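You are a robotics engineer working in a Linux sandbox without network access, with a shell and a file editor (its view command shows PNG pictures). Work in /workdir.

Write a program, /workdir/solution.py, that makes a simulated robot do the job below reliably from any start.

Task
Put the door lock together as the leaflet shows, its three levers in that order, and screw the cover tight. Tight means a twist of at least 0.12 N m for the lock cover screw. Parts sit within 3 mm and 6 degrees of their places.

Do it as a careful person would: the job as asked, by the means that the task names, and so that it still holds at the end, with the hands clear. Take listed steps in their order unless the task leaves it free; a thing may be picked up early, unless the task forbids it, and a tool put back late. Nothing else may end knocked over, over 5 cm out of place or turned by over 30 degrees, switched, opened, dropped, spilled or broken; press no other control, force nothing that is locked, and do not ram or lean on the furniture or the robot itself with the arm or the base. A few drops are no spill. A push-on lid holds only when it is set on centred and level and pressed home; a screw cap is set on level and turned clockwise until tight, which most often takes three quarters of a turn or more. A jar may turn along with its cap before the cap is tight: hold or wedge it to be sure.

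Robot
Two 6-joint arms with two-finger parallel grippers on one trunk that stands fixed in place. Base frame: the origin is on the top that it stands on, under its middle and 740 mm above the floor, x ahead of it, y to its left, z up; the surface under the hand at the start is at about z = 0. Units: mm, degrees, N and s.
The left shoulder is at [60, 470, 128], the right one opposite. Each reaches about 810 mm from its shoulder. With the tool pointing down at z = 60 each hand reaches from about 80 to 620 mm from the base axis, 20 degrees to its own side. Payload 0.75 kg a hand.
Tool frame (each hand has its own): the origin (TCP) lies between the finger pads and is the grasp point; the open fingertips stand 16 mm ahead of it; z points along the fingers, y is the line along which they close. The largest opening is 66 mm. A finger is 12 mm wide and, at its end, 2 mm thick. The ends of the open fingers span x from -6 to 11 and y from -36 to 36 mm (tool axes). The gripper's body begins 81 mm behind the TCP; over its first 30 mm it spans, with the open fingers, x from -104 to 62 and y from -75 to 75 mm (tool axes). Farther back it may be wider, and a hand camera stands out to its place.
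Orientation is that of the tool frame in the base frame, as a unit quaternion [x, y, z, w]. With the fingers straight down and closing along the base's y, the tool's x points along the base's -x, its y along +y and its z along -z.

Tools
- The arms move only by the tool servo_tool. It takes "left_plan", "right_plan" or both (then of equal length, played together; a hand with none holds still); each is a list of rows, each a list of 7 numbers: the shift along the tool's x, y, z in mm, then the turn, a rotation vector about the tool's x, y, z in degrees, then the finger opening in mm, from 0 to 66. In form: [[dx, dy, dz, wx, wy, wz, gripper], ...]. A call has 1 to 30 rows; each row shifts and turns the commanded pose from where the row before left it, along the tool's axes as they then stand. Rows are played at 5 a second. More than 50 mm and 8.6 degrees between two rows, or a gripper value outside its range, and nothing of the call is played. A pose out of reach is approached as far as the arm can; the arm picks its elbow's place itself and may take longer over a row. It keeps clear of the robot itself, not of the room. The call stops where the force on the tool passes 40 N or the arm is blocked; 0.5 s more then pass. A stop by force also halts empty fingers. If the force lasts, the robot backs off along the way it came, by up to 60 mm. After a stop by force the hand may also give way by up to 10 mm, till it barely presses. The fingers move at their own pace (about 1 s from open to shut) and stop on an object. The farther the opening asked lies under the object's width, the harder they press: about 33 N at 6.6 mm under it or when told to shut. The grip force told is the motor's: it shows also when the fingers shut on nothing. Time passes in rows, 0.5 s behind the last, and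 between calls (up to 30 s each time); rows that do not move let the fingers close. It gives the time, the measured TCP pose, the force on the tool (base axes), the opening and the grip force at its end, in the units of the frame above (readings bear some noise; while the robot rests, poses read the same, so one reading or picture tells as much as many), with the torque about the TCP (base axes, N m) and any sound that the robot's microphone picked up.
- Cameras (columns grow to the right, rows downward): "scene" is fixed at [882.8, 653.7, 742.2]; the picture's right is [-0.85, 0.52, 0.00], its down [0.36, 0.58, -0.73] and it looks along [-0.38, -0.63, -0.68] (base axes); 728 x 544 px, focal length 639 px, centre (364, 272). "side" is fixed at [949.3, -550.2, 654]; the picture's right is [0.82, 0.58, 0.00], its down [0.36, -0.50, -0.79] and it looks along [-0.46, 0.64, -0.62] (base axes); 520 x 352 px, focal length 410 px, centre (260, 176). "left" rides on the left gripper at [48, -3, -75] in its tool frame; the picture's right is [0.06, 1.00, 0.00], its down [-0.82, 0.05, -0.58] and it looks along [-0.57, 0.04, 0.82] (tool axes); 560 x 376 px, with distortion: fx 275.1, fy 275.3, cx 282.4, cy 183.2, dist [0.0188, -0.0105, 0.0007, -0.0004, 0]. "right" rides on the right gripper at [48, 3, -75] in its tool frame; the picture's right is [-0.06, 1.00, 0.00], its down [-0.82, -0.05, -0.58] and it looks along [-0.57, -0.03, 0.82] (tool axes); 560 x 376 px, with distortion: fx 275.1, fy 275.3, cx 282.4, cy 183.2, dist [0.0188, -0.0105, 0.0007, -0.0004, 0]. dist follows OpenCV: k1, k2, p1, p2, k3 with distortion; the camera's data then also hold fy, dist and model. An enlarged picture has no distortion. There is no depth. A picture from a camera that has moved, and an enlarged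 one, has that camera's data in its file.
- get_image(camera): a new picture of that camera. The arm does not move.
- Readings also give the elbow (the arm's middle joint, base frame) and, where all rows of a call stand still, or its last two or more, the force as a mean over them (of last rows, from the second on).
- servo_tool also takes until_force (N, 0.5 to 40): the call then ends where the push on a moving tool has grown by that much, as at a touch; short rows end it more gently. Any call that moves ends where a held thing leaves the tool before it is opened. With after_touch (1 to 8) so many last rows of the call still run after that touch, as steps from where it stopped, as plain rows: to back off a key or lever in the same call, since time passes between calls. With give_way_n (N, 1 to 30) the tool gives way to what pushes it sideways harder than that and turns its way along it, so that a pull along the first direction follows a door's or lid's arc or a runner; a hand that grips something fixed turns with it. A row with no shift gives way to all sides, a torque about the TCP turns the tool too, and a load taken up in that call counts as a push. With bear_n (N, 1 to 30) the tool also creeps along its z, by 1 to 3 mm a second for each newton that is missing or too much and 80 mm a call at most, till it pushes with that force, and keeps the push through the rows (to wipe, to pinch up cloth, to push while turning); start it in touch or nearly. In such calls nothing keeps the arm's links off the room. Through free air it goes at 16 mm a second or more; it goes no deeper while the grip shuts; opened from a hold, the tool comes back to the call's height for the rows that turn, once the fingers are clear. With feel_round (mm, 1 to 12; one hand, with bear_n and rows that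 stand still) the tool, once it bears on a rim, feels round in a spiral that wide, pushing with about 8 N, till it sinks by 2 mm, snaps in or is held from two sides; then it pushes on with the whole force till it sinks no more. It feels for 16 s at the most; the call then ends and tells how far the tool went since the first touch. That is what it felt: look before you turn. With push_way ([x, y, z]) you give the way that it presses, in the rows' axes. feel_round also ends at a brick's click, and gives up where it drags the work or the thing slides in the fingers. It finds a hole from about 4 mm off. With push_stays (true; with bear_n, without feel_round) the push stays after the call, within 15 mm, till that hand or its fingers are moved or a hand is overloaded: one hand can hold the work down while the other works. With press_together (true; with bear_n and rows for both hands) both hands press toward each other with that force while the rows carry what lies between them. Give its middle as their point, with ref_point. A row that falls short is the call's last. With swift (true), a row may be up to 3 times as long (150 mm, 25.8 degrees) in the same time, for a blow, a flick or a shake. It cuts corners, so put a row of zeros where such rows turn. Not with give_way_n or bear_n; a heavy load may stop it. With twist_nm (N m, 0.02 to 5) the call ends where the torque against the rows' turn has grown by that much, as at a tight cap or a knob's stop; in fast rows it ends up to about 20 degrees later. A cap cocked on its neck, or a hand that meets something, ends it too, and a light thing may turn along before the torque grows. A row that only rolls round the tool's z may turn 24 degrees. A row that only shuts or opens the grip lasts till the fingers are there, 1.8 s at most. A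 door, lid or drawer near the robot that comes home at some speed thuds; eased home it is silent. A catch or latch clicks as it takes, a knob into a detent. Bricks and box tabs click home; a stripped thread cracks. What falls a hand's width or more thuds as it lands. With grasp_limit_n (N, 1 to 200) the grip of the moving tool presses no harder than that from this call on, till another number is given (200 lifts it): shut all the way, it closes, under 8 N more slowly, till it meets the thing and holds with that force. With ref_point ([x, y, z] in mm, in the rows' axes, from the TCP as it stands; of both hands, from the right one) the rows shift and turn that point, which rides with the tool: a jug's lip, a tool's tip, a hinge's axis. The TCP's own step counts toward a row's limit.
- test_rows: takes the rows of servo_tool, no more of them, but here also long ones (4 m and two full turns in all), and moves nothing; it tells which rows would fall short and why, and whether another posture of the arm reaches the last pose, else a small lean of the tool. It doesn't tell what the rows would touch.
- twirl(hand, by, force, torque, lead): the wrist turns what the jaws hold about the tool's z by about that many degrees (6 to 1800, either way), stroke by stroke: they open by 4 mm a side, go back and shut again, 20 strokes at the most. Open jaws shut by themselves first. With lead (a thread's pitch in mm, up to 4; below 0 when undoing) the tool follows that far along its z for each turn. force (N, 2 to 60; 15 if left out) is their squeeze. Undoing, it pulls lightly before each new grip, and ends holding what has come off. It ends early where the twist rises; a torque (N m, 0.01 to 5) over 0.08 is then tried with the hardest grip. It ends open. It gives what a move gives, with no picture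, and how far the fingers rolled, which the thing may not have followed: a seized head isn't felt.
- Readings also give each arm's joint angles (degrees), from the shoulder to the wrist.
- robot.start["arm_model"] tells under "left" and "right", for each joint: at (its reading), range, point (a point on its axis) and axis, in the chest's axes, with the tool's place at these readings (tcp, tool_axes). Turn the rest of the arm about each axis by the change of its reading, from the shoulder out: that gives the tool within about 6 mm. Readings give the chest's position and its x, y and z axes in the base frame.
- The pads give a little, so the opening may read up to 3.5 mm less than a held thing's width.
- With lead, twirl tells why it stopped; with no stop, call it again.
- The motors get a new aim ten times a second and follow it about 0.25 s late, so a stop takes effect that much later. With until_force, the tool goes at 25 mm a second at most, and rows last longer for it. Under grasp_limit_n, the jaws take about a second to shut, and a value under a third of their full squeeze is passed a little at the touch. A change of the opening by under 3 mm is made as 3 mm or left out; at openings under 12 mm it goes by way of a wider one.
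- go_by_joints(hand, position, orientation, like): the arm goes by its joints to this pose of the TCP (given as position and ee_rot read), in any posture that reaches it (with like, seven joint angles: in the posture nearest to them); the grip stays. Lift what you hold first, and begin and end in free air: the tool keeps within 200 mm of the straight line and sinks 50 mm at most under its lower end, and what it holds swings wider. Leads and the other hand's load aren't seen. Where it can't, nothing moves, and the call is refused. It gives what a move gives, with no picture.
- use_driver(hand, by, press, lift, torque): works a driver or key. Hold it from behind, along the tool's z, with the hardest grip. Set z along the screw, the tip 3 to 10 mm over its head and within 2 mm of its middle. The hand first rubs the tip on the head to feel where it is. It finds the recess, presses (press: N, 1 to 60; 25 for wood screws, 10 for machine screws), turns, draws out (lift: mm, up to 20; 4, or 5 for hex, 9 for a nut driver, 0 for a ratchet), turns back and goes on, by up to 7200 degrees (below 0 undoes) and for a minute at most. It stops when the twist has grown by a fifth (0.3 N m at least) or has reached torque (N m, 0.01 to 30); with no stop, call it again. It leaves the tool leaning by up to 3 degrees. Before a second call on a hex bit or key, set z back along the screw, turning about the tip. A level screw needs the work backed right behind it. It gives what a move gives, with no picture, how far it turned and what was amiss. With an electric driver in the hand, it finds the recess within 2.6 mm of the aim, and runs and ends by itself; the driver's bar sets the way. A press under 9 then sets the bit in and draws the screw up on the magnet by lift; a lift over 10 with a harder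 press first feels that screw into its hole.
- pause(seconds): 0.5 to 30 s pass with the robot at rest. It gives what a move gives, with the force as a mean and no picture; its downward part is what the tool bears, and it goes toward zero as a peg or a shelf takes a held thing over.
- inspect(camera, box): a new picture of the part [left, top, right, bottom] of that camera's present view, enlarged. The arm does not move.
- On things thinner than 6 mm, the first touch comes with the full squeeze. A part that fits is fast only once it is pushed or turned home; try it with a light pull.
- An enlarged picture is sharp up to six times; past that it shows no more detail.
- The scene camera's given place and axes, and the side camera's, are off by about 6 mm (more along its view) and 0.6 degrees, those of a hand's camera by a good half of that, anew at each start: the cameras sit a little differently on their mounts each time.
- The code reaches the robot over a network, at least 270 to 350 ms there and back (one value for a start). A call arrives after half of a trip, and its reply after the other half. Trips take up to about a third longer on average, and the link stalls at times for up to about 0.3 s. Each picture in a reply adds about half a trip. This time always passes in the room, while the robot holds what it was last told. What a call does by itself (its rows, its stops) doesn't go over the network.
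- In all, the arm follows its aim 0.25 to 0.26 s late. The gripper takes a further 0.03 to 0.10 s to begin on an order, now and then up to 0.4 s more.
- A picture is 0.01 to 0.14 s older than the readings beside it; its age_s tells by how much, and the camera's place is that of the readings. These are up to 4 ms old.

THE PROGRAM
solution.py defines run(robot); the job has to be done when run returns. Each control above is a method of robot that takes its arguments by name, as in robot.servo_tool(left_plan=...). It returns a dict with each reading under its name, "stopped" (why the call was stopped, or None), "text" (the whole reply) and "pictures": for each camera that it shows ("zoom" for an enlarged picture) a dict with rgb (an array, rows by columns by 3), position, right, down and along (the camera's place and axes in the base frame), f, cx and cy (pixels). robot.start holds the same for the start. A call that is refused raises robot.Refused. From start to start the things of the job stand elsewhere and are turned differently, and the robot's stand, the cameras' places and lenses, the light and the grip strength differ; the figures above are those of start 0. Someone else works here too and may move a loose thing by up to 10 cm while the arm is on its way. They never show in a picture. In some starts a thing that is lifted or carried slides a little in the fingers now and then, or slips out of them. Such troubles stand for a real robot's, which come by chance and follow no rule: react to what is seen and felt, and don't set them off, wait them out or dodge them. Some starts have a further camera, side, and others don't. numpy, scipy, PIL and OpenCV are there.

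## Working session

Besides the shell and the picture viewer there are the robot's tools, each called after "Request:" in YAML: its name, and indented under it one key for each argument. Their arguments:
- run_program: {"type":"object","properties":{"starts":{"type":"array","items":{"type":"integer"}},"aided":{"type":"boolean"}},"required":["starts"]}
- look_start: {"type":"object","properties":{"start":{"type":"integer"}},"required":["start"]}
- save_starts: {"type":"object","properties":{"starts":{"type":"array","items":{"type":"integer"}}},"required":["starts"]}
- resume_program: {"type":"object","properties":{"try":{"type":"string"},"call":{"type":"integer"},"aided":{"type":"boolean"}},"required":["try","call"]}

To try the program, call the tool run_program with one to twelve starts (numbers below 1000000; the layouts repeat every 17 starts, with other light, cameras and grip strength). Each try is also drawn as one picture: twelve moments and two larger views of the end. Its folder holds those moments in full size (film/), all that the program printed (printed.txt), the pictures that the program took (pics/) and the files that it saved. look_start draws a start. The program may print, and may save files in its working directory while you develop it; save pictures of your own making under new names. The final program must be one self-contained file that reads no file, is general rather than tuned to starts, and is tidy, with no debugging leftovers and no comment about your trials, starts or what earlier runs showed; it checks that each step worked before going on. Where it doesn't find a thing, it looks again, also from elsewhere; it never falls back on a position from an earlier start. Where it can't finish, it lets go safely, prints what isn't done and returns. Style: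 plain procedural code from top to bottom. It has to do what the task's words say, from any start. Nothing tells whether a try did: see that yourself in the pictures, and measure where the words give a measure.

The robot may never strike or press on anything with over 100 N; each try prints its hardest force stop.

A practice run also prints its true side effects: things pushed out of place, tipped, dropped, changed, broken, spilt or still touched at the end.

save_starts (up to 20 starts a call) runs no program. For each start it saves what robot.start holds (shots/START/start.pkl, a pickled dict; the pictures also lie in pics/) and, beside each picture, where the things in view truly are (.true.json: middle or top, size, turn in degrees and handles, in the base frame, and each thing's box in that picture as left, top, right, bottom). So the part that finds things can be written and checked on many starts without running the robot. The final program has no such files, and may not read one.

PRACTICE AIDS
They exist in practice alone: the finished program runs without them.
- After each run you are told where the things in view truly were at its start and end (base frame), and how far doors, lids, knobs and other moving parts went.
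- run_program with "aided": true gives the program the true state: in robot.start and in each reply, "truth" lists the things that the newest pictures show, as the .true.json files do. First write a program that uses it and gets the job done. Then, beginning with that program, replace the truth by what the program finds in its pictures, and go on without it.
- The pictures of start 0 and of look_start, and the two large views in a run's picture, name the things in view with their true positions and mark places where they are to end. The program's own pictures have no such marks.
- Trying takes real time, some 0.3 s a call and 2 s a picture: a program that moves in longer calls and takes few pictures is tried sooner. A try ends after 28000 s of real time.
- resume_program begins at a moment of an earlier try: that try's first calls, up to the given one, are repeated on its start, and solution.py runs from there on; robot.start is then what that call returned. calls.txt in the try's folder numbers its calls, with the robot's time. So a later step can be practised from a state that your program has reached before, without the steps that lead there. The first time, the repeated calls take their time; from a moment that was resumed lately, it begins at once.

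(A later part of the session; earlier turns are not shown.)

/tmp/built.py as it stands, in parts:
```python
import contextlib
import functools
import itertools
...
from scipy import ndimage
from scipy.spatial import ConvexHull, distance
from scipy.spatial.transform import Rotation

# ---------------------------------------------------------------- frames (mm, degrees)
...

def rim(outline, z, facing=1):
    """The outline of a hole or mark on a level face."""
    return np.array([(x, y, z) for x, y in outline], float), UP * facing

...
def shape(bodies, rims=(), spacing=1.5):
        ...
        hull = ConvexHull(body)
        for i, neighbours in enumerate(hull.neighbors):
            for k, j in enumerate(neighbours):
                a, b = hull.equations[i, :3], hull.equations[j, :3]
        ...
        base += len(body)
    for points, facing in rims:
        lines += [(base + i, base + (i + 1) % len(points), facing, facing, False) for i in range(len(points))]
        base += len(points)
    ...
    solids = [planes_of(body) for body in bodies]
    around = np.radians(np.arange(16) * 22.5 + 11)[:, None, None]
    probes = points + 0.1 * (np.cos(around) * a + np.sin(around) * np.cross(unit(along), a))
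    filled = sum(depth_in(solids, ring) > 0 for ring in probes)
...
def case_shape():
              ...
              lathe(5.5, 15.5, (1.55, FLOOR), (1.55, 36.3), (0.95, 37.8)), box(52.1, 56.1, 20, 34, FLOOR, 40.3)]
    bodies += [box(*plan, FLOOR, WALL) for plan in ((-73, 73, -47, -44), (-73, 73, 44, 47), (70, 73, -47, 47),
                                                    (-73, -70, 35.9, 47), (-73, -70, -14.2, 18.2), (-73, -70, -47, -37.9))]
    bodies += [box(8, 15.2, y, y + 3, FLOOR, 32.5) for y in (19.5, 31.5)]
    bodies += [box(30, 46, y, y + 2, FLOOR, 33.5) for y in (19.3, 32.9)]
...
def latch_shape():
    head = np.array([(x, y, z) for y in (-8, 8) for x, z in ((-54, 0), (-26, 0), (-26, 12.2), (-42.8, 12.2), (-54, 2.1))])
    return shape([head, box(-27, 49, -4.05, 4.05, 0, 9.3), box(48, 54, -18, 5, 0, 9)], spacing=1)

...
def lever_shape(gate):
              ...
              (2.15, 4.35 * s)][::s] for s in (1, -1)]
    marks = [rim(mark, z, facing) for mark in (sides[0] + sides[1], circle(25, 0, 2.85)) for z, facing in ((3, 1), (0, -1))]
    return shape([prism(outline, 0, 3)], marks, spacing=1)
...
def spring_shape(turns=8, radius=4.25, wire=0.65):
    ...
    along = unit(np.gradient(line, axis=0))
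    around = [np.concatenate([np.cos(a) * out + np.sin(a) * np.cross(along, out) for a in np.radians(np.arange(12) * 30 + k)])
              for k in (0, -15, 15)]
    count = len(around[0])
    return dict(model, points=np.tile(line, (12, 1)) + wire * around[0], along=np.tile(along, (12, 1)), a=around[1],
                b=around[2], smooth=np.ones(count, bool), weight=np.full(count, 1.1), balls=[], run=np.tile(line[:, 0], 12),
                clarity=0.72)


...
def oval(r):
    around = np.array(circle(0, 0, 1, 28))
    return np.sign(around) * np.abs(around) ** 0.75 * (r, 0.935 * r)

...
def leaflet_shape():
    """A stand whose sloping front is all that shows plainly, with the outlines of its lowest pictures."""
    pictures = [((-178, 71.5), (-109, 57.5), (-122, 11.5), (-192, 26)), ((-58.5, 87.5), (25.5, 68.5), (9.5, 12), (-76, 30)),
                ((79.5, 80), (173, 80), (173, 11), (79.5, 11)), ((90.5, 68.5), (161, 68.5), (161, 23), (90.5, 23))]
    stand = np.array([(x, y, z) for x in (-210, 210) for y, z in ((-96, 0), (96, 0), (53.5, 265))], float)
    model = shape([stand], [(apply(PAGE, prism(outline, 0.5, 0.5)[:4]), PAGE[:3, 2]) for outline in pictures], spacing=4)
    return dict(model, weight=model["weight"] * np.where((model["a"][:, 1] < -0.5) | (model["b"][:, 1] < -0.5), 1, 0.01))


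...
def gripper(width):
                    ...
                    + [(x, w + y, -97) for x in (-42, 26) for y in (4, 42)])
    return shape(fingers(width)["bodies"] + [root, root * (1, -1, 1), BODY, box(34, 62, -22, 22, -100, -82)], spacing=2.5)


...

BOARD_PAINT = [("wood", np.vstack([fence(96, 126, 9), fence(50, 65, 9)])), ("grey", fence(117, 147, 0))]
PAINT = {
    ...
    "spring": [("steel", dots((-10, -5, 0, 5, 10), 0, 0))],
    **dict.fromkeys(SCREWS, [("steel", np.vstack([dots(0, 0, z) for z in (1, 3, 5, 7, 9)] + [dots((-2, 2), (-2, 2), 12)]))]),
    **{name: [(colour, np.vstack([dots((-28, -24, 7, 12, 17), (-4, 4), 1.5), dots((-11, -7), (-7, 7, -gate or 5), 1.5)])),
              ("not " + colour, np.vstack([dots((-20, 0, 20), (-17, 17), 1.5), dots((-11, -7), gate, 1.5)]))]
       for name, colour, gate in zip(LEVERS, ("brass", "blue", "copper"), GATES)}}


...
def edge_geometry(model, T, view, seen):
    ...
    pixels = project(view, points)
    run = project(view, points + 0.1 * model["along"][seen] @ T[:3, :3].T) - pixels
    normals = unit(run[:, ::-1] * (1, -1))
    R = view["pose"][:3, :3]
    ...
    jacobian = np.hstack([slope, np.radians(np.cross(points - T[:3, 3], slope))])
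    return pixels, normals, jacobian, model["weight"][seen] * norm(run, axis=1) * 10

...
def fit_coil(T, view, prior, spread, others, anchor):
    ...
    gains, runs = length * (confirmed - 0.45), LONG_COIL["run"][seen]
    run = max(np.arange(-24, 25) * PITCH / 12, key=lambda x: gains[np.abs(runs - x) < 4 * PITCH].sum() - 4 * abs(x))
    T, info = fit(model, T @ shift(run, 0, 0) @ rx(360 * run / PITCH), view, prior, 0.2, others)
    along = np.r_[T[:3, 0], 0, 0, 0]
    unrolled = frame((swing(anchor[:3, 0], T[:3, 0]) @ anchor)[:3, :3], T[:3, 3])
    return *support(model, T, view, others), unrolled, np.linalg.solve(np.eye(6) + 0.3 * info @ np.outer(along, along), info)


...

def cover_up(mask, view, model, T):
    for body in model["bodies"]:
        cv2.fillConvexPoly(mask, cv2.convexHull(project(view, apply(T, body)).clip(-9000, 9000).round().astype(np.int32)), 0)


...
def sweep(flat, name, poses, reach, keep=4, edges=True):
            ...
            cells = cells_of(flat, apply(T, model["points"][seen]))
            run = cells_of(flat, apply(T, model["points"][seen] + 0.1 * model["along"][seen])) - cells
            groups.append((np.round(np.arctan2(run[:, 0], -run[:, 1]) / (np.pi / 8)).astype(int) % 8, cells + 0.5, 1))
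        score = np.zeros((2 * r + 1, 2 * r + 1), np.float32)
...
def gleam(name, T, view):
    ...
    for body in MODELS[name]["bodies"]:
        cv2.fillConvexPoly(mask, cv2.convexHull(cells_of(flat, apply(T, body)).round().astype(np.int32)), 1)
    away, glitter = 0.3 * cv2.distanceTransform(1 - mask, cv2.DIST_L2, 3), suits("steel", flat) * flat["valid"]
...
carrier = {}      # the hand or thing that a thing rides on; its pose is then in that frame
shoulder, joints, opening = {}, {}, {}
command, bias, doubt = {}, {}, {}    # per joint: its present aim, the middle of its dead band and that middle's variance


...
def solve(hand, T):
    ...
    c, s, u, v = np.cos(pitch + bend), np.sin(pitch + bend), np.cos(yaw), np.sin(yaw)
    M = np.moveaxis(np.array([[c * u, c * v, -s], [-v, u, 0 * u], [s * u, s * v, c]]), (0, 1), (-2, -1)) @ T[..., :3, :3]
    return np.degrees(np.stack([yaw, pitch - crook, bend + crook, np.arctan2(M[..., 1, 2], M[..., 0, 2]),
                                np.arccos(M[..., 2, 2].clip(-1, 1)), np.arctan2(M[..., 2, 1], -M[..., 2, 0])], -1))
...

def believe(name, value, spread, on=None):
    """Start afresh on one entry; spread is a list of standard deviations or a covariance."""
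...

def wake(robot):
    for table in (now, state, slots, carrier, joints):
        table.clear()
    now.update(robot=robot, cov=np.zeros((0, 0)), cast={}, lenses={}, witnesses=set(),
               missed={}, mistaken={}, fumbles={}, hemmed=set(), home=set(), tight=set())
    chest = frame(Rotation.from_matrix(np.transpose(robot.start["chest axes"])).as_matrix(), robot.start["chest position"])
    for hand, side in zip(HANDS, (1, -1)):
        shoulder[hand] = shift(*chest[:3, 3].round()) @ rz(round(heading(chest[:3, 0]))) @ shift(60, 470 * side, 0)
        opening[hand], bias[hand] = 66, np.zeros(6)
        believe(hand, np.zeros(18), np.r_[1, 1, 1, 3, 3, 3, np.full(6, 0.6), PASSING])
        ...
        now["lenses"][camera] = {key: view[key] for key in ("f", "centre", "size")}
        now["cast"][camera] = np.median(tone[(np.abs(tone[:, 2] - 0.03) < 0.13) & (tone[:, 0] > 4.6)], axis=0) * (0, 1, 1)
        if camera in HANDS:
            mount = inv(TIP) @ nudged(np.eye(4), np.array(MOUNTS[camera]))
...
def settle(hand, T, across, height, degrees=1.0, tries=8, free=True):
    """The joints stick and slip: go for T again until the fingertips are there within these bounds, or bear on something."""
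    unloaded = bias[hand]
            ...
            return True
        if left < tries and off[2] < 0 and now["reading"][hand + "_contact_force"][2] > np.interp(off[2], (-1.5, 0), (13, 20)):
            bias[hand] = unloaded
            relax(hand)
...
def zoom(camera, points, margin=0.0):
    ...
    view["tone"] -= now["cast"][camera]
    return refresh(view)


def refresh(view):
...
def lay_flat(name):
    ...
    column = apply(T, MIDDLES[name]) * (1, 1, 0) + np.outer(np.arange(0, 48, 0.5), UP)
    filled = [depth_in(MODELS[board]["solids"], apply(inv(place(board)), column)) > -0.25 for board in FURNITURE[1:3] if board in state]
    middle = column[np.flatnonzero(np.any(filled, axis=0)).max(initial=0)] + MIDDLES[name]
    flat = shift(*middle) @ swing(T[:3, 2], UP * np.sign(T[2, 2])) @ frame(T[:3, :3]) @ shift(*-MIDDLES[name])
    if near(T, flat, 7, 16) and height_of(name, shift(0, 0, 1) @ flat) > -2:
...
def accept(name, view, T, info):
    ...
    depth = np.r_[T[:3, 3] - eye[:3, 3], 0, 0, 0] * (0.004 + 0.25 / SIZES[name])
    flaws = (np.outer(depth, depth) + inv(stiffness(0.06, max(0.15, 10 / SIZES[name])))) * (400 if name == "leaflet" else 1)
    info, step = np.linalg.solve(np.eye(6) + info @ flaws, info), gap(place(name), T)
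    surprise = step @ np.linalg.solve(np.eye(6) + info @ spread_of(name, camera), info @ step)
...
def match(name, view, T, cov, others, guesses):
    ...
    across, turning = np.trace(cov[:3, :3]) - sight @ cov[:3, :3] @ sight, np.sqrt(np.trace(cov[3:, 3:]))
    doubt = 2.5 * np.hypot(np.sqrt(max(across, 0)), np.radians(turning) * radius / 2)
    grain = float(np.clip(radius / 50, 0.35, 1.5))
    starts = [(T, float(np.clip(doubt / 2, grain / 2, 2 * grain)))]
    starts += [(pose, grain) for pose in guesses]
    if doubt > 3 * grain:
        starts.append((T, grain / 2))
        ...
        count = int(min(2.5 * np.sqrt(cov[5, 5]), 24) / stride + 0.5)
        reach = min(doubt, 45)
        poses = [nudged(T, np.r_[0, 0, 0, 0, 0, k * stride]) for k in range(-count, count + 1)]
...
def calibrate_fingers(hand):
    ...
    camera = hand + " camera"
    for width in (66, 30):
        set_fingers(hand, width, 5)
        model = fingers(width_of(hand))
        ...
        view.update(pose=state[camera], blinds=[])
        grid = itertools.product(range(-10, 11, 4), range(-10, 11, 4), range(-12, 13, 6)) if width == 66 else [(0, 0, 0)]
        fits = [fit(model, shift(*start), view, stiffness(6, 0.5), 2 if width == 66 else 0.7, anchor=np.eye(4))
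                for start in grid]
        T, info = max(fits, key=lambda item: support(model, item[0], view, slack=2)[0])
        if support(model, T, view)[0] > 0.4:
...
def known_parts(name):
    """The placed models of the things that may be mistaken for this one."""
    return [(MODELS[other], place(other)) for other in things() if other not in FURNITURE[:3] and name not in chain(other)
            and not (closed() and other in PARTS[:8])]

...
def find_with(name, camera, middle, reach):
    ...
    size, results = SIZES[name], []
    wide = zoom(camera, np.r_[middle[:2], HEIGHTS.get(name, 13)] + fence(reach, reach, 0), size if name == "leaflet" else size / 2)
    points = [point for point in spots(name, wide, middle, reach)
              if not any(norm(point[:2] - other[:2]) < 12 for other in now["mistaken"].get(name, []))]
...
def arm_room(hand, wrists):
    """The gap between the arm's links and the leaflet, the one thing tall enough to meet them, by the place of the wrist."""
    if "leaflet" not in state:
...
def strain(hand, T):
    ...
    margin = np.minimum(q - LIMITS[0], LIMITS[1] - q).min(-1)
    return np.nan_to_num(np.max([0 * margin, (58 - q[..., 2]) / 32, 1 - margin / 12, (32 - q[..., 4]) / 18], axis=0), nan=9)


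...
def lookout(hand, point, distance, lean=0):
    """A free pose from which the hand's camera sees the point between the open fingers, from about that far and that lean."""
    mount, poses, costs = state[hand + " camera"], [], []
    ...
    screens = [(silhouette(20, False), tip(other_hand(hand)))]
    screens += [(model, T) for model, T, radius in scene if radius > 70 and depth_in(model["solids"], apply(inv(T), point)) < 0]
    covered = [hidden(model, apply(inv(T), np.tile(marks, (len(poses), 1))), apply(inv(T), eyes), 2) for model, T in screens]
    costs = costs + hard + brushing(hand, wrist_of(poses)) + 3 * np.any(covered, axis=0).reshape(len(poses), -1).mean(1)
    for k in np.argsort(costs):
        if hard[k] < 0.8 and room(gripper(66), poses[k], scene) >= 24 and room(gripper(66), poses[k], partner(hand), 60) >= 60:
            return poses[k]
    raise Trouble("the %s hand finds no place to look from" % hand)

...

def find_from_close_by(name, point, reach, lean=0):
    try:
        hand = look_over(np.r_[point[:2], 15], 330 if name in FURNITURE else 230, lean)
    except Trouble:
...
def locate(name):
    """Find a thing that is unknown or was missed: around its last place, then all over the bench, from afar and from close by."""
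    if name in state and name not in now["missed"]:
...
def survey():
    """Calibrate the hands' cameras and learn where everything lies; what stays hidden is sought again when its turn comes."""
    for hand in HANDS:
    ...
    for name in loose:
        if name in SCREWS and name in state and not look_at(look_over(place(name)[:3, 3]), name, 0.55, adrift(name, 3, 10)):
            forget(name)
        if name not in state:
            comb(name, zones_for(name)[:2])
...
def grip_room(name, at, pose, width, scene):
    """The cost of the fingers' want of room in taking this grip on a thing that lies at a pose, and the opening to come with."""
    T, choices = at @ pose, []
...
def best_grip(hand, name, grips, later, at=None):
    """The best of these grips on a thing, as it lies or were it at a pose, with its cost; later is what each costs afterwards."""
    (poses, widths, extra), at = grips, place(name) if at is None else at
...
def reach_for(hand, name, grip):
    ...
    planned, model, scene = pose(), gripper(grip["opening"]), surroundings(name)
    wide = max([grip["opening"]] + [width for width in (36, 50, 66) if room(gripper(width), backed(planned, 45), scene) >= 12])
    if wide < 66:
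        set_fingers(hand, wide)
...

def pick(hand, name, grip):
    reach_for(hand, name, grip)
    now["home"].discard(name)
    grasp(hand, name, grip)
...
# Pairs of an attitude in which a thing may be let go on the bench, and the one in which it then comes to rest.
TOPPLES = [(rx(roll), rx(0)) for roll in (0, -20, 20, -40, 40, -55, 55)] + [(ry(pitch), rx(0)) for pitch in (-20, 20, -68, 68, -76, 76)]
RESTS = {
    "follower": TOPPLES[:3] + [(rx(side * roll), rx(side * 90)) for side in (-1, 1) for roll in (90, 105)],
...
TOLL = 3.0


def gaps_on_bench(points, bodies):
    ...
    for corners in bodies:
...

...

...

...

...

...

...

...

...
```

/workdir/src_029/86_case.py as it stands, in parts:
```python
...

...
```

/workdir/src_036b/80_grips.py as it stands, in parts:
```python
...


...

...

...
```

```bash
cd /workdir; cat dev/ed.py; cat > /tmp/e1.py <<'E'
import sys; sys.path.insert(0,'/workdir/dev')
from ed import *
import re
def S(p,a,b): sub('/workdir/src/'+p+'.py',a,b)
S('10_geometry','import contextlib\n','''"""Put a rim lock together and screw its cover tight.

Every thing is a model of convex solids whose edges are fitted to the cameras' pictures. One Kalman filter holds the
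poses of the things and the cameras together with the errors of the arms' joints, so each picture also corrects the
arm that took it. The job itself is the list STEPS at the end: every step looks at what it has done, and is repeated
until its work is seen to be right.
"""
import contextlib
''')
S('10_geometry','from scipy.spatial import ConvexHull, distance\n','from scipy.spatial import ConvexHull\nfrom scipy.spatial.distance import cdist\n')
S('20_solids','''def rim(outline, z, facing=1):''','''def rim(outline, z, side=1):''')
S('20_solids','UP * facing','UP * side')
S('20_solids','''        for i, neighbours in enumerate(hull.neighbors):
            for k, j in enumerate(neighbours):''','''        for i, adjoining in enumerate(hull.neighbors):
            for k, j in enumerate(adjoining):''')
S('20_solids','''    for points, facing in rims:
        lines += [(base + i, base + (i + 1) % len(points), facing, facing, False)''','''    for points, normal in rims:
        lines += [(base + i, base + (i + 1) % len(points), normal, normal, False)''')
S('20_solids','''    around = np.radians(np.arange(16) * 22.5 + 11)[:, None, None]
    probes = points + 0.1 * (np.cos(around) * a + np.sin(around) * np.cross(unit(along), a))''','''    ways = np.radians(np.arange(16) * 22.5 + 11)[:, None, None]
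    probes = points + 0.1 * (np.cos(ways) * a + np.sin(ways) * np.cross(unit(along), a))''')
S('30_models','''    bodies += [box(*plan, FLOOR, WALL) for plan in ((-73, 73, -47, -44), (-73, 73, 44, 47), (70, 73, -47, 47),
                                                    (-73, -70, 35.9, 47), (-73, -70, -14.2, 18.2), (-73, -70, -47, -37.9))]
''','''    bodies += [box(*plan, FLOOR, WALL) for plan in ((-73, 73, -47, -44), (-73, 73, 44, 47), (70, 73, -47, 47))]
    bodies += [box(-73, -70, *span, FLOOR, WALL) for span in ((35.9, 47), (-14.2, 18.2), (-47, -37.9))]
''')
S('30_models','''    head = np.array([(x, y, z) for y in (-8, 8) for x, z in ((-54, 0), (-26, 0), (-26, 12.2), (-42.8, 12.2), (-54, 2.1))])
''','''    profile = [(-54, 0), (-26, 0), (-26, 12.2), (-42.8, 12.2), (-54, 2.1)]
    head = np.array([(x, y, z) for y in (-8, 8) for x, z in profile])
''')
S('30_models','[rim(mark, z, facing) for mark in (sides[0] + sides[1], circle(25, 0, 2.85)) for z, facing in','[rim(mark, z, side) for mark in (sides[0] + sides[1], circle(25, 0, 2.85)) for z, side in')
S('30_models','''    around = [np.concatenate([np.cos(a) * out + np.sin(a) * np.cross(along, out) for a in np.radians(np.arange(12) * 30 + k)])
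              for k in (0, -15, 15)]
    count = len(around[0])
    return dict(model, points=np.tile(line, (12, 1)) + wire * around[0], along=np.tile(along, (12, 1)), a=around[1],
                b=around[2], smooth=np.ones(count, bool), weight=np.full(count, 1.1), balls=[], run=np.tile(line[:, 0], 12),
                clarity=0.72)
''','''    normals = [np.concatenate([np.cos(a) * out + np.sin(a) * np.cross(along, out)
                               for a in np.radians(np.arange(12) * 30 + k)]) for k in (0, -15, 15)]
    count = len(normals[0])
    return dict(model, points=np.tile(line, (12, 1)) + wire * normals[0], along=np.tile(along, (12, 1)),
                a=normals[1], b=normals[2], smooth=np.ones(count, bool), weight=np.full(count, 1.1), balls=[],
                run=np.tile(line[:, 0], 12), clarity=0.72)
''')
S('30_models','''    around = np.array(circle(0, 0, 1, 28))
    return np.sign(around) * np.abs(around) ** 0.75''','''    ring = np.array(circle(0, 0, 1, 28))
    return np.sign(ring) * np.abs(ring) ** 0.75''')
S('30_models','''    pictures = [((-178, 71.5), (-109, 57.5), (-122, 11.5), (-192, 26)), ((-58.5, 87.5), (25.5, 68.5), (9.5, 12), (-76, 30)),
                ((79.5, 80), (173, 80), (173, 11), (79.5, 11)), ((90.5, 68.5), (161, 68.5), (161, 23), (90.5, 23))]
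''','''    pictures = [((-178, 71.5), (-109, 57.5), (-122, 11.5), (-192, 26)),
                ((-58.5, 87.5), (25.5, 68.5), (9.5, 12), (-76, 30)),
                ((79.5, 80), (173, 80), (173, 11), (79.5, 11)),
                ((90.5, 68.5), (161, 68.5), (161, 23), (90.5, 23))]
''')
S('30_models','''    model = shape([stand], [(apply(PAGE, prism(outline, 0.5, 0.5)[:4]), PAGE[:3, 2]) for outline in pictures], spacing=4)
    return dict(model, weight=model["weight"] * np.where((model["a"][:, 1] < -0.5) | (model["b"][:, 1] < -0.5), 1, 0.01))
''','''    marks = [(apply(PAGE, prism(outline, 0.5, 0.5)[:4]), PAGE[:3, 2]) for outline in pictures]
    model = shape([stand], marks, spacing=4)
    in_front = (model["a"][:, 1] < -0.5) | (model["b"][:, 1] < -0.5)
    return dict(model, weight=model["weight"] * np.where(in_front, 1, 0.01))
''')
S('30_models','''    return shape(fingers(width)["bodies"] + [root, root * (1, -1, 1), BODY, box(34, 62, -22, 22, -100, -82)], spacing=2.5)
''','''    camera = box(34, 62, -22, 22, -100, -82)
    return shape(fingers(width)["bodies"] + [root, root * (1, -1, 1), BODY, camera], spacing=2.5)
''')
S('30_models','''    **dict.fromkeys(SCREWS, [("steel", np.vstack([dots(0, 0, z) for z in (1, 3, 5, 7, 9)] + [dots((-2, 2), (-2, 2), 12)]))]),
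    **{name: [(colour, np.vstack([dots((-28, -24, 7, 12, 17), (-4, 4), 1.5), dots((-11, -7), (-7, 7, -gate or 5), 1.5)])),
''','''    **dict.fromkeys(SCREWS, [("steel", np.vstack([dots(0, 0, z) for z in (1, 3, 5, 7, 9)]
                                                 + [dots((-2, 2), (-2, 2), 12)]))]),
    **{name: [(colour, np.vstack([dots((-28, -24, 7, 12, 17), (-4, 4), 1.5),
                                  dots((-11, -7), (-7, 7, -gate or 5), 1.5)])),
''')
S('30_models','BOARD_PAINT = [','# The colours that a thing shows at points on and around it.\nBOARD_PAINT = [')
S('40_fit','''    run = project(view, points + 0.1 * model["along"][seen] @ T[:3, :3].T) - pixels
    normals = unit(run[:, ::-1] * (1, -1))''','''    tangents = project(view, points + 0.1 * model["along"][seen] @ T[:3, :3].T) - pixels
    normals = unit(tangents[:, ::-1] * (1, -1))''')
S('40_fit','norm(run, axis=1) * 10','norm(tangents, axis=1) * 10')
S('40_fit','''    run = max(np.arange(-24, 25) * PITCH / 12, key=lambda x: gains[np.abs(runs - x) < 4 * PITCH].sum() - 4 * abs(x))
    T, info = fit(model, T @ shift(run, 0, 0) @ rx(360 * run / PITCH), view, prior, 0.2, others)''','''    slide = max(np.arange(-24, 25) * PITCH / 12, key=lambda x: gains[np.abs(runs - x) < 4 * PITCH].sum() - 4 * abs(x))
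    T, info = fit(model, T @ shift(slide, 0, 0) @ rx(360 * slide / PITCH), view, prior, 0.2, others)''')
S('40_fit','''    return *support(model, T, view, others), unrolled, np.linalg.solve(np.eye(6) + 0.3 * info @ np.outer(along, along), info)
''','''    info = np.linalg.solve(np.eye(6) + 0.3 * info @ np.outer(along, along), info)
    return *support(model, T, view, others), unrolled, info
''')
S('45_search','''        cv2.fillConvexPoly(mask, cv2.convexHull(project(view, apply(T, body)).clip(-9000, 9000).round().astype(np.int32)), 0)
''','''        fill_hull(mask, project(view, apply(T, body)).clip(-9000, 9000), 0)
''')
S('45_search','def cover_up(','''def fill_hull(image, cells, value):
    cv2.fillConvexPoly(image, cv2.convexHull(cells.round().astype(np.int32)), value)


def cover_up(''')
S('45_search','''        cv2.fillConvexPoly(mask, cv2.convexHull(cells_of(flat, apply(T, body)).round().astype(np.int32)), 1)''','''        fill_hull(mask, cells_of(flat, apply(T, body)), 1)''')
S('45_search','''            run = cells_of(flat, apply(T, model["points"][seen] + 0.1 * model["along"][seen])) - cells
            groups.append((np.round(np.arctan2(run[:, 0], -run[:, 1]) / (np.pi / 8)).astype(int) % 8, cells + 0.5, 1))''','''            dx, dy = (cells_of(flat, apply(T, model["points"][seen] + 0.1 * model["along"][seen])) - cells).T
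            groups.append((np.round(np.arctan2(dx, -dy) / (np.pi / 8)).astype(int) % 8, cells + 0.5, 1))''')
S('50_belief','''shoulder, joints, opening = {}, {}, {}
command, bias, doubt = {}, {}, {}    # per joint: its present aim, the middle of its dead band and that middle's variance
''','''shoulder = {}     # by hand: the frame of its shoulder
joints = {}       # by hand: its joints' readings
opening = {}      # by hand: the opening last asked for
command = {}      # by hand: its joints' present aims
bias = {}         # by hand: the middles of its joints' dead bands
doubt = {}        # by hand: the variances of those middles
''')
S('50_belief','''    M = np.moveaxis(np.array([[c * u, c * v, -s], [-v, u, 0 * u], [s * u, s * v, c]]), (0, 1), (-2, -1)) @ T[..., :3, :3]
''','''    forearm = np.moveaxis(np.array([[c * u, c * v, -s], [-v, u, 0 * u], [s * u, s * v, c]]), (0, 1), (-2, -1))
    M = forearm @ T[..., :3, :3]
''')
S('50_belief','def believe(','''# ---------------------------------------------------------------- what is believed, and how firmly


def believe(''')
S('60_arm','''    chest = frame(Rotation.from_matrix(np.transpose(robot.start["chest axes"])).as_matrix(), robot.start["chest position"])
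    for hand, side in zip(HANDS, (1, -1)):
        shoulder[hand] = shift(*chest[:3, 3].round()) @ rz(round(heading(chest[:3, 0]))) @ shift(60, 470 * side, 0)
''','''    chest = shift(*np.round(robot.start["chest position"])) @ rz(round(heading(robot.start["chest axes"][0])))
    for hand, side in zip(HANDS, (1, -1)):
        shoulder[hand] = chest @ shift(60, 470 * side, 0)
''')
S('60_arm','def wake(robot):\n','def wake(robot):\n    """Begin with nothing known but the arms and the cameras."""\n')
S('60_arm','''        now["cast"][camera] = np.median(tone[(np.abs(tone[:, 2] - 0.03) < 0.13) & (tone[:, 0] > 4.6)], axis=0) * (0, 1, 1)
''','''        pale = (np.abs(tone[:, 2] - 0.03) < 0.13) & (tone[:, 0] > 4.6)
        now["cast"][camera] = np.median(tone[pale], axis=0) * (0, 1, 1)
''')
S('60_arm','"""The joints stick and slip: go for T again until the fingertips are there within these bounds, or bear on something."""','"""The joints stick and slip: go for T until the fingertips are there within these bounds, or bear on something."""')
S('60_arm','''        if left < tries and off[2] < 0 and now["reading"][hand + "_contact_force"][2] > np.interp(off[2], (-1.5, 0), (13, 20)):
''','''        bearing = now["reading"][hand + "_contact_force"][2] > np.interp(off[2], (-1.5, 0), (13, 20))
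        if left < tries and off[2] < 0 and bearing:
''')
S('70_look','''    flaws = (np.outer(depth, depth) + inv(stiffness(0.06, max(0.15, 10 / SIZES[name])))) * (400 if name == "leaflet" else 1)
''','''    flaws = np.outer(depth, depth) + inv(stiffness(0.06, max(0.15, 10 / SIZES[name])))
    flaws *= 400 if name == "leaflet" else 1
''')
S('70_look','    refresh(view)\n    return surprise\n','    refresh(view)\n')
S('70_look','    doubt = 2.5 * np.hypot(','    error = 2.5 * np.hypot(')
S('70_look','np.clip(doubt / 2, grain','np.clip(error / 2, grain')
S('70_look','if doubt > 3 * grain','if error > 3 * grain')
S('70_look','min(doubt, 45)','min(error, 45)')
S('70_look','''    for width in (66, 30):
''','''    grid = itertools.product(range(-10, 11, 4), range(-10, 11, 4), range(-12, 13, 6))
    for width, starts, spread in ((66, grid, 2), (30, [(0, 0, 0)], 0.7)):
''')
S('70_look','''        grid = itertools.product(range(-10, 11, 4), range(-10, 11, 4), range(-12, 13, 6)) if width == 66 else [(0, 0, 0)]
        fits = [fit(model, shift(*start), view, stiffness(6, 0.5), 2 if width == 66 else 0.7, anchor=np.eye(4))
                for start in grid]
''','''        fits = [fit(model, shift(*start), view, stiffness(6, 0.5), spread, anchor=np.eye(4)) for start in starts]
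''')
S('70_look','''    filled = [depth_in(MODELS[board]["solids"], apply(inv(place(board)), column)) > -0.25 for board in FURNITURE[1:3] if board in state]
''','''    filled = [depth_in(MODELS[board]["solids"], apply(inv(place(board)), column)) > -0.25
              for board in FURNITURE[1:3] if board in state]
''')
S('72_find','''    return [(MODELS[other], place(other)) for other in things() if other not in FURNITURE[:3] and name not in chain(other)
            and not (closed() and other in PARTS[:8])]''','''    return [(MODELS[other], place(other)) for other in things()
            if other not in FURNITURE[:3] and name not in chain(other) and not (closed() and other in PARTS[:8])]''')
S('72_find','''    wide = zoom(camera, np.r_[middle[:2], HEIGHTS.get(name, 13)] + fence(reach, reach, 0), size if name == "leaflet" else size / 2)
''','''    border = np.r_[middle[:2], HEIGHTS.get(name, 13)] + fence(reach, reach, 0)
    wide = zoom(camera, border, size if name == "leaflet" else size / 2)
''')
S('75_paths','"""The gap between the arm\'s links and the leaflet, the one thing tall enough to meet them, by the place of the wrist."""','"""By the place of the wrist, the gap between the arm\'s links and the leaflet, the one thing that tall."""')
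S('75_paths','''    return np.nan_to_num(np.max([0 * margin, (58 - q[..., 2]) / 32, 1 - margin / 12, (32 - q[..., 4]) / 18], axis=0), nan=9)
''','''    strains = [0 * margin, (58 - q[..., 2]) / 32, 1 - margin / 12, (32 - q[..., 4]) / 18]
    return np.nan_to_num(np.max(strains, axis=0), nan=9)
''')
S('75_paths','"""A free pose from which the hand\'s camera sees the point between the open fingers, from about that far and that lean."""','"""A free pose, at about that distance and lean, from which the hand\'s camera sees the point between the fingers."""')
S('75_paths','''    screens += [(model, T) for model, T, radius in scene if radius > 70 and depth_in(model["solids"], apply(inv(T), point)) < 0]
''','''    screens += [(model, T) for model, T, radius in scene
                if radius > 70 and depth_in(model["solids"], apply(inv(T), point)) < 0]
''')
S('75_paths','''    for k in np.argsort(costs):
        if hard[k] < 0.8 and room(gripper(66), poses[k], scene) >= 24 and room(gripper(66), poses[k], partner(hand), 60) >= 60:
            return poses[k]
''','''    order = np.argsort(costs)
    for pose in poses[order][hard[order] < 0.8]:
        if room(gripper(66), pose, scene) >= 24 and room(gripper(66), pose, partner(hand), 60) >= 60:
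            return pose
''')
S('78_locate','"""Find a thing that is unknown or was missed: around its last place, then all over the bench, from afar and from close by."""','"""Find a thing that is unknown or was missed: around its last place, then all over, from afar and close by."""')
S('78_locate','"""Calibrate the hands\' cameras and learn where everything lies; what stays hidden is sought again when its turn comes."""','"""Calibrate the hands\' cameras and learn where everything lies; what stays hidden is sought again in its turn."""')
S('78_locate','''        if name in SCREWS and name in state and not look_at(look_over(place(name)[:3, 3]), name, 0.55, adrift(name, 3, 10)):
            forget(name)
''','''        if name in SCREWS and name in state:
            if not look_at(look_over(place(name)[:3, 3]), name, 0.55, adrift(name, 3, 10)):
                forget(name)
''')
S('78_locate','def find_from_close_by(name, point, reach, lean=0):\n','def find_from_close_by(name, point, reach, lean=0):\n    """Look for a thing around a point with the camera of a hand."""\n')
t=open('/workdir/src/80_grips.py').read()
a=t.index('ROUND = range'); b=t.index('# The driver works when')
t=t[:a]+'''def table_of(rows):
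    return tuple(map(np.array, zip(*rows)))


ROUND = range(-180, 180, 10)
LATCH_SHANK, BOLT_HEAD = dots((-12, -4, 6), 0, 4.6), [(-38, 0, 6.2)]
FACE_UP, EITHER_FACE, ON_EDGE = [rx(0)], around(rx, 180), [rx(90), rx(-90)]
GRIPS = {
    "latch": table_of(
        pinches(LATCH_SHANK, EITHER_FACE, 8.1, (-0.5, 1, 2.5), ROUND)
        + pinches(LATCH_SHANK, ON_EDGE, 9.3, (0.5, 2))),
    "follower": table_of(
        pinches([(0, 0, 12)], around(rz), 16.1, (0, 2, 4))
        + pinches([(0, 0, 7.8)], [rz(90)], 32, (1.5, 3), ROUND, 1.0)
        + pinches([(0, 0, 3)], [rx(180)], 14.1, (1.5,), cost=0.5)
        + pinches([(0, 0, 10.9)], [T @ ry(a) @ shift(-4.5, 0, 0) for T in around(rz) for a in (45, 55, 65, 80)],
                  16.1, (0.5,), [0], 1.0)),
    "spring": table_of(pinches([(0, 0, 0)], around(rx, 10), 9.8, (1, 2.2))),
    "dead bolt": table_of(
        pinches(dots((-36, -33), 0, 9), FACE_UP, 21.8, (0, 1.5))
        + pinches([(-52, 0, 7)], FACE_UP, 21.8, (0, 3), cost=0.8)
        + pinches(BOLT_HEAD, EITHER_FACE, 21.8, (0, 3), ROUND, 0.6)
        + pinches(BOLT_HEAD, ON_EDGE, 12.5, (0, 4))),
    **dict.fromkeys(LEVERS, table_of(
        [grip for x, cost in ((-17, 0), (-21, 0.2), (-4, 2)) for depths, more in (((2.5, 3.5), 0), ((0.2, 1.1), 1.5))
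         for grip in pinches([(x, 0, 1.5)], EITHER_FACE, 20.2, depths, ROUND, cost + more)]
        + pinches([(5, 0, 1.5)], ON_EDGE, 3, (0, 3)))),
    "cover": table_of(pinches([(2, 2, 9)], around(rz), 22.2, (0, 2, 4))),
    **dict.fromkeys(SCREWS, table_of(
        pinches([(0, 0, 11.8)], around(rz, 10), 9, (0.7, 1.7, 2.7), range(0, 121, 8))
        + pinches([(0, 0, 4.3)], around(rz, 10), 4.7, (1.3,), (64, 76, 88, 100, 125, 140, 155), 0.5)
        + pinches([(0, 0, 7)], [T @ rx(-76) for T in around(rz, 10)], 15, (2.4,), (-15, 0, 15), 1.0))),
    "driver": table_of(
        [(T @ shift(TIP[0, 3], 0, 0), *rest) for T, *rest in pinches([(0, 0, 72)], around(rz, 180), 32.2, (8,), [0])]
        + pinches([(0, 0, 72)], around(rz), 33.3, (4,), range(20, 91, 10), 1.0)),
    "case": table_of(
        pinches(dots((-58, -30, 0, 30, 58), (-45.5, 45.5), 40), FACE_UP, 3, (4, 7), range(-40, 41, 10))
        + pinches(dots(71.5, (-30, 0, 30), 40), [rz(90)], 3, (4, 7), range(-40, 41, 10)))}

'''+t[b:]
open('/workdir/src/80_grips.py','w').write(t)
S('80_grips','    return tuple(map(np.array, zip(*rows)))\n\n\ndef slant','    return table_of(rows)\n\n\ndef slant')
S('80_grips','tuple(map(np.array, zip(*out)))','table_of(out)')
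S('83_regrasp','tuple(map(np.array, zip(*rows)))','table_of(rows)')
S('80_grips','"""Rows of (pose of the fingertips on the thing, its width there, cost); a deep grip is better than a shallow one."""','"""Rows of (pose of the fingertips on the thing, its width there, cost); a deep grip costs less."""')
S('80_grips','''    return [(shift(*point) @ spin @ ry(lean) @ rz(flip) @ DOWN @ shift(0, 0, depth), width, cost + (max(depths) - depth) / 6)
''','''    return [(shift(*point) @ spin @ ry(lean) @ rz(flip) @ DOWN @ shift(0, 0, depth),
             width, cost + (max(depths) - depth) / 6)
''')
S('80_grips','''SEATS = {"latch": shift(-32.8, 27, FLOOR + 0.7), "follower": shift(2, 2, FLOOR) @ rz(45.5), "spring": shift(36.7, 27.1, FLOOR + 4.9),
         "dead bolt": shift(-26, -26, FLOOR), **{name: shift(-5, -26, FLOOR + 3 + 3 * k) for k, name in enumerate(LEVERS)},
         "cover": shift(0, 0, WALL + 0.2), **{name: shift(x, y, 41) for name, (x, y) in zip(SCREWS, SCREW_HOLES)},
         "driver": shift(60, 75, 9.5) @ rz(104)}
''','''# Where each thing belongs, in the frame of its base.
SEATS = {"latch": shift(-32.8, 27, FLOOR + 0.7),
         "follower": shift(2, 2, FLOOR) @ rz(45.5),
         "spring": shift(36.7, 27.1, FLOOR + 4.9),
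         "dead bolt": shift(-26, -26, FLOOR),
         **{name: shift(-5, -26, FLOOR + 3 + 3 * k) for k, name in enumerate(LEVERS)},
         "cover": shift(0, 0, WALL + 0.2),
         **{name: shift(x, y, 41) for name, (x, y) in zip(SCREWS, SCREW_HOLES)},
         "driver": shift(60, 75, 9.5) @ rz(104)}
''')
S('80_grips','ALIKE = {','# The turns that leave a thing as good as it was.\nALIKE = {')
S('80_grips','''            spins = [inv(T) @ base @ shift(0, (across.min() + across.max()) / 2, 0) @ ry(lean) @ shift(0, 0, abs(lean) / 12)
                     for lean in (0, -15, 15, -30, 30)]
            rows += pinches([(0, 0, 0)], spins, np.ptp(across), (0,), [0], np.ptp(across) / 4 + abs(aside) / 4 + height / 4)
''','''            centred = inv(T) @ base @ shift(0, (across.min() + across.max()) / 2, 0)
            spins = [centred @ ry(lean) @ shift(0, 0, abs(lean) / 12) for lean in (0, -15, 15, -30, 30)]
            rows += pinches([(0, 0, 0)], spins, np.ptp(across), (0,), [0], (np.ptp(across) + abs(aside) + height) / 4)
''')
S('80_grips','''    lean, side = np.degrees(np.arccos((-T[..., 2, 2]).clip(-1, 1))), np.degrees(np.arcsin(np.abs(T[..., 2, 1]).clip(0, 1)))
    return np.where(lean < 58, (lean / 40) ** 3 + np.minimum((side / 7) ** 2, side / 12) + T[..., 2, 0].clip(None, 0) ** 2, np.inf)
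''','''    lean = np.degrees(np.arccos((-T[..., 2, 2]).clip(-1, 1)))
    side = np.degrees(np.arcsin(np.abs(T[..., 2, 1]).clip(0, 1)))
    cost = (lean / 40) ** 3 + np.minimum((side / 7) ** 2, side / 12) + T[..., 2, 0].clip(None, 0) ** 2
    return np.where(lean < 58, cost, np.inf)
''')
S('80_grips','''        cv2.fillConvexPoly(heights, cv2.convexHull((body[:, :2] / 4 + (0, 200)).round().astype(np.int32)), body[:, 2].max())
''','''        fill_hull(heights, body[:, :2] / 4 + (0, 200), body[:, 2].max())
''')
S('80_grips','''    points = np.vstack([BODY, fence(83, 75, -97) - (25, 0, 0)]) @ np.swapaxes(T[..., :3, :3], -1, -2) + T[..., None, :3, 3]
''','''    outline = np.vstack([BODY, fence(83, 75, -97) - (25, 0, 0)])
    points = outline @ np.swapaxes(T[..., :3, :3], -1, -2) + T[..., None, :3, 3]
''')
S('80_grips','''                cost, drop = drop_for(name, seating, poses[k], widths[k]) if fits_between(name, poses[k], widths[k]) else (np.inf, 0)
''','''                clear = fits_between(name, poses[k], widths[k])
                cost, drop = drop_for(name, seating, poses[k], widths[k]) if clear else (np.inf, 0)
''')
S('82_pick','"""The cost of the fingers\' want of room in taking this grip on a thing that lies at a pose, and the opening to come with."""','"""The cost of the fingers\' want of room for this grip on a thing at a pose, and the opening to come with."""')
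S('82_pick','"""The best of these grips on a thing, as it lies or were it at a pose, with its cost; later is what each costs afterwards."""','"""The best of these grips on a thing, as it lies or were it at a pose; later is what each costs afterwards."""')
S('82_pick','''    wide = max([grip["opening"]] + [width for width in (36, 50, 66) if room(gripper(width), backed(planned, 45), scene) >= 12])
''','''    roomy = [width for width in (36, 50, 66) if room(gripper(width), backed(planned, 45), scene) >= 12]
    wide = max([grip["opening"]] + roomy)
''')
S('82_pick','def pick(hand, name, grip):\n','def pick(hand, name, grip):\n    """Take a thing, lift it and see that it came along."""\n')
S('83_regrasp','''TOPPLES = [(rx(roll), rx(0)) for roll in (0, -20, 20, -40, 40, -55, 55)] + [(ry(pitch), rx(0)) for pitch in (-20, 20, -68, 68, -76, 76)]
''','''TOPPLES = ([(rx(roll), rx(0)) for roll in (0, -20, 20, -40, 40, -55, 55)]
           + [(ry(pitch), rx(0)) for pitch in (-20, 20, -68, 68, -76, 76)])
''')
S('83_regrasp','TOLL = 3.0\n','TOLL = 3.0    # the cost of putting a thing down on its way\n')
S('83_regrasp','''        cv2.fillConvexPoly(free, cv2.convexHull((corners[:, :2] / 2 + (0, 450)).round().astype(np.int32)), 0)''','''        fill_hull(free, corners[:, :2] / 2 + (0, 450), 0)''')
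S('83_regrasp','"""The cost, by yaw and grip, of holding a thing on the spot; and by grip, how high it has to be for the fingers\' sake."""','"""The cost, by yaw and grip, of holding a thing on the spot; and by grip, how high the fingers keep it there."""')
S('83_regrasp','"""By way of resting: the cost of putting a thing down, by yaw and grip; of taking it again, by yaw; and the drops."""','"""By way of resting: the cost of putting a thing down, by yaw and grip; of taking it again, by yaw; the drops."""')
S('83_regrasp','''            again = (again + (extra + later)[useful] + np.where(lifts > 0, np.inf, 0)).min(1, initial=np.inf, keepdims=True)
''','''            again = again + (extra + later)[useful] + np.where(lifts > 0, np.inf, 0)
            again = again.min(1, initial=np.inf, keepdims=True)
''')
S('83_regrasp','''    costs, again, drops = (table[..., 0] for table in put_costs(hand, name, spot, later, grip[None], np.array([width_of(hand)])))
    totals = costs + again
''','''    tables = put_costs(hand, name, spot, later, grip[None], np.array([width_of(hand)]))
    costs, again, drops = (table[..., 0] for table in tables)
    totals, opened = costs + again, gripper(width_of(hand) + 6)
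''')
S('83_regrasp','room(gripper(width_of(hand) + 6), shift(0, 0, 4) @ T @ grip, scene)','room(opened, shift(0, 0, 4) @ T @ grip, scene)')
S('84_seat','''ENTRIES = {"latch": 15, "follower": 4.6, "spring": 12.3, "dead bolt": 22, **dict(zip(LEVERS, (19, 16, 13))), "cover": 6.2,
           **dict.fromkeys(SCREWS, 5.2), "driver": 36}
SLACK = {**dict.fromkeys(PARTS, (2.4, 5)), "latch": (2, 5), "follower": (2.4, 3.2), "spring": (2.8, 6), "cover": (2, 1.6),
         **dict.fromkeys(SCREWS''','''ENTRIES = {"latch": 15, "follower": 4.6, "spring": 12.3, "dead bolt": 22, **dict(zip(LEVERS, (19, 16, 13))),
           "cover": 6.2, **dict.fromkeys(SCREWS, 5.2), "driver": 36}
SLACK = {**dict.fromkeys(PARTS, (2.4, 5)), "latch": (2, 5), "follower": (2.4, 3.2), "spring": (2.8, 6),
         "cover": (2, 1.6), **dict.fromkeys(SCREWS''')
S('84_seat','''        play(hand, [readings_for(hand, shift(*push, max(left - 3.5 - min(caught, 1), -0.3 - beyond)) @ goal)], free=False)
''','''        height = max(left - 3.5 - min(caught, 1), -0.3 - beyond)
        play(hand, [readings_for(hand, shift(*push, height) @ goal)], free=False)
''')
S('84_seat','''    The latch goes in with its tail clear of the guides and is then drawn out; the spring goes midway between that tail and its stop."""''','''    The latch goes in with its tail clear of the guides and is then drawn out; the spring goes midway between that
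    tail and its stop."""''')
S('86_case','''    spans = distance.cdist(np.column_stack([toward.real, toward.imag, np.full(len(cells), shoulder[hand][2, 3])]), wrists[order])
''','''    spans = cdist(np.column_stack([toward.real, toward.imag, np.full(len(cells), shoulder[hand][2, 3])]), wrists[order])
''')
S('86_case','''            total += 2 * span_costs(hand, cells, SEATS[name] @ shift(0, 0, 14) @ leans @ HAFT, np.r_[0, np.full(12, 1.5)])
''','''            tips = SEATS[name] @ shift(0, 0, 14) @ leans @ HAFT
            total += 2 * span_costs(hand, cells, tips, np.r_[0, np.full(12, 1.5)])
''')
S('86_case','"""For each (x, y, yaw) of the case, its gaps to each board, the leaflet, the loose things and those that it hems in."""','"""For each (x, y, yaw) of the case, its gaps to each board, the leaflet, the loose things and those it hems in."""')
S('86_case','''    grid = np.stack(np.meshgrid(T[0, 3] + 10 * steps, T[1, 3] + 12 * steps, heading(T[:3, 0]) + 6 * steps, indexing="ij"), -1)
''','''    axes = T[0, 3] + 10 * steps, T[1, 3] + 12 * steps, heading(T[:3, 0]) + 6 * steps
    grid = np.stack(np.meshgrid(*axes, indexing="ij"), -1)
''')
S('86_case','''    # The closed case is moved by its round boss, which cannot turn it, and only where there is need: a jolt turns the follower.
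''','''    # The closed case is moved by its round boss, which cannot turn it, and only at need: a jolt turns the follower.
''')
S('86_case','''    slip = np.r_[np.radians(np.cross(UP, state["case"][:3, 3] - pivot)), UP] * (2 + 0.3 * abs(step[5]) + 0.1 * norm(step[:3]))
''','''    degrees = 2 + 0.3 * abs(step[5]) + 0.1 * norm(step[:3])
    slip = np.r_[np.radians(np.cross(UP, state["case"][:3, 3] - pivot)), UP] * degrees
''')
S('88_drive','''        aim = shift(*0.7 * off, -down) @ links(hand, command[hand])[2] @ state["driver"] @ rz(-degrees) @ inv(state["driver"])
''','''        turned = state["driver"] @ rz(-degrees) @ inv(state["driver"])
        aim = shift(*0.7 * off, -down) @ links(hand, command[hand])[2] @ turned
''')
S('88_drive','''        stroke = min(first - last, left + 30)
''','''        if standing(screw) > 4.3:
            # Until the thread has taken, a hand that drifted up would draw the screw out.
            glide(hand, shift(0, 0, -1) @ tip(hand), free=False)
        stroke = min(first - last, left + 30)
''')
S('90_run','''    if name not in now["hemmed"] and apart(MODELS[name], T, MODELS["case"], place("case"), 50) < 50 and not over("case", T[:3, 3]):
''','''    beside = apart(MODELS[name], T, MODELS["case"], place("case"), 50) < 50 and not over("case", T[:3, 3])
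    if beside and name not in now["hemmed"]:
''')
S('90_run','"""Put the driver into its block if it will go, and anything else down on a free spot in any way that the hand can."""','"""Put the driver into its block if it will go, and anything else down on a free spot as best the hand can."""')
S('90_run','def hand_for(name):\n','def hand_for(name):\n    """The hand that is to fit a thing."""\n')
S('90_run','def fit_part(name):\n','def fit_part(name):\n    """Have a part in its seat. Tells whether it has been seen there."""\n')
S('90_run','def fit_screw(name):\n','def fit_screw(name):\n    """Stand a screw in its hole and run it down. Tells whether its head has been seen on the cover."""\n')
S('90_run','def withdraw():\n','def withdraw():\n    """Bring both hands clear of the work."""\n')
E
python /tmp/e1.py; python dev/wrap.py write | cut -c1-170; python dev/build.py /tmp/built.py -s | grep -v Trouble
```

```text
def sub(p,a,b):
    p='/workdir/'+p; s=open(p).read(); assert s.count(a)==1,(p,a,s.count(a)); open(p,'w').write(s.replace(a,b))
def block(p,a,b,new):
    p='/workdir/'+p; s=open(p).read(); i=s.index(a); j=s.index(b,i+1) if b else len(s); open(p,'w').write(s[:i]+new+s[j:])
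def fn(p,name,new):
    """Replace a top-level function."""
    import re
    p='/workdir/'+p; s=open(p).read(); i=s.index('def %s('%name); m=re.search(r'\n\n\n+(?=\S)',s[i:]); j=i+m.start() if m else len(s)
    if new.strip(): open(p,'w').write(s[:i]+new.strip('\n')+(s[j:] if m else '\n'))
    else: open(p,'w').write(s[:i]+(s[i+m.end():] if m else ''))
                bodies=bodies, boxes=[(body.min(0), body.max(0)) for body in bodies],
                skin=np.vstack([points[keep], corners]))
--
                                                    (-73, -70, 35.9, 47), (-73, -70, -14.2, 18.2),
                                                    (-73, -70, -47, -37.9))]
--
    head = np.array([(x, y, z) for y in (-8, 8)
                     for x, z in ((-54, 0), (-26, 0), (-26, 12.2), (-42.8, 12.2), (-54, 2.1))])
--
    marks = [rim(mark, z, facing) for mark in (sides[0] + sides[1], circle(25, 0, 2.85))
             for z, facing in ((3, 1), (0, -1))]
--
    around = [np.concatenate([np.cos(a) * out + np.sin(a) * np.cross(along, out)
                              for a in np.radians(np.arange(12) * 30 + k)])
--
                b=around[2], smooth=np.ones(count, bool), weight=np.full(count, 1.1), balls=[],
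                run=np.tile(line[:, 0], 12),
--
    pictures = [((-178, 71.5), (-109, 57.5), (-122, 11.5), (-192, 26)),
                ((-58.5, 87.5), (25.5, 68.5), (9.5, 12), (-76, 30)),
--
    model = shape([stand], [(apply(PAGE, prism(outline, 0.5, 0.5)[:4]), PAGE[:3, 2]) for outline in pictures],
                  spacing=4)
--
    return dict(model,
                weight=model["weight"] * np.where((model["a"][:, 1] < -0.5) | (model["b"][:, 1] < -0.5), 1, 0.01))
--
    return shape(fingers(width)["bodies"] + [root, root * (1, -1, 1), BODY, box(34, 62, -22, 22, -100, -82)],
                 spacing=2.5)
--
    "driver": [("brass", dots((-4, 4), (-4, 4), 92)), ("grey", dots((-4, 4), (-4, 4), 70)),
               ("brass", dots((-4, 4), 0, 47))],
--
    "follower": [("brass", np.vstack([dots((-11, -5, 5, 11), 0, 8), dots(0, (-5, 5), 8)])),
                 ("not brass", fence(21, 19, 8))],
--
    **dict.fromkeys(SCREWS,
                    [("steel", np.vstack([dots(0, 0, z) for z in (1, 3, 5, 7, 9)] + [dots((-2, 2), (-2, 2), 12)]))]),
--
    **{name: [(colour,
               np.vstack([dots((-28, -24, 7, 12, 17), (-4, 4), 1.5), dots((-11, -7), (-7, 7, -gate or 5), 1.5)])),
--
    return *support(model, T, view, others), unrolled, np.linalg.solve(np.eye(6) + 0.3 * info @ np.outer(along, along),
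                                                                       info)
--
        wide, narrow = (cv2.getStructuringElement(cv2.MORPH_ELLIPSE, (2 * round(mm / flat["grain"]) + 1,) * 2)
                        for mm in (1.8, 0.9))
--
            "wood": ramp(yellow, 0.07, 0.15) * ramp(-yellow, -0.48, -0.36),
            "grey": ramp(-np.abs(yellow), -0.15, -0.07)}[colour]
--
        cv2.fillConvexPoly(mask,
                           cv2.convexHull(project(view, apply(T, body)).clip(-9000, 9000).round().astype(np.int32)), 0)
--
        if not any(norm(item[1][:3, 3] - other[1][:3, 3]) < mm and near(item[1], other[1], mm, degrees)
                   for other in out):
--
    M = np.moveaxis(np.array([[c * u, c * v, -s], [-v, u, 0 * u], [s * u, s * v, c]]), (0, 1), (-2, -1)) @ T[..., :3,
                                                                                                             :3]
--
LEFT src/50_belief.py command, bias, doubt = {}, {}, {}    # per joint: its present aim, the middle of its dead band and that middle's variance
    chest = frame(Rotation.from_matrix(np.transpose(robot.start["chest axes"])).as_matrix(),
                  robot.start["chest position"])
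--
        now["cast"][camera] = np.median(tone[(np.abs(tone[:, 2] - 0.03) < 0.13) & (tone[:, 0] > 4.6)], axis=0) * (0, 1,
                                                                                                                  1)
--
        if left < tries and off[2] < 0 and now["reading"][hand + "_contact_force"][2] > np.interp(off[2], (-1.5, 0),
                                                                                                  (13, 20)):
--
LEFT src/60_arm.py     """The joints stick and slip: go for T again until the fingertips are there within these bounds, or bear on something."""
    view["blinds"] = [(silhouette(width_of(hand), hand == view["camera"]), inv(view["pose"]) @ tip(hand))
                      for hand in HANDS]
--
    filled = [depth_in(MODELS[board]["solids"], apply(inv(place(board)), column)) > -0.25 for board in FURNITURE[1:3]
              if board in state]
--
    flaws = (np.outer(depth, depth) + inv(stiffness(0.06, max(0.15, 10 / SIZES[name])))) * (400 if name == "leaflet"
                                                                                            else 1)
--
        grid = itertools.product(range(-10, 11, 4), range(-10, 11, 4),
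                                 range(-12, 13, 6)) if width == 66 else [(0, 0, 0)]
--
    return [(MODELS[other], place(other)) for other in things() if other not in FURNITURE[:3]
            and name not in chain(other)
--
    starts = [T if name in HEIGHTS else rested(name, T, eye)
              for _, T in sweep(flat, name, poses, reach, 14 if name in SCREWS else 6)]
--
    wide = zoom(camera, np.r_[middle[:2], HEIGHTS.get(name, 13)] + fence(reach, reach, 0), size if name == "leaflet"
                else size / 2)
--
    return np.nan_to_num(np.max([0 * margin, (58 - q[..., 2]) / 32, 1 - margin / 12, (32 - q[..., 4]) / 18], axis=0),
                         nan=9)
--
        return np.r_[room(MODELS[load], pose @ state[load], scene, least) if load else least,
                     arm_room(hand, wrist_of(pose)) / 2]
--
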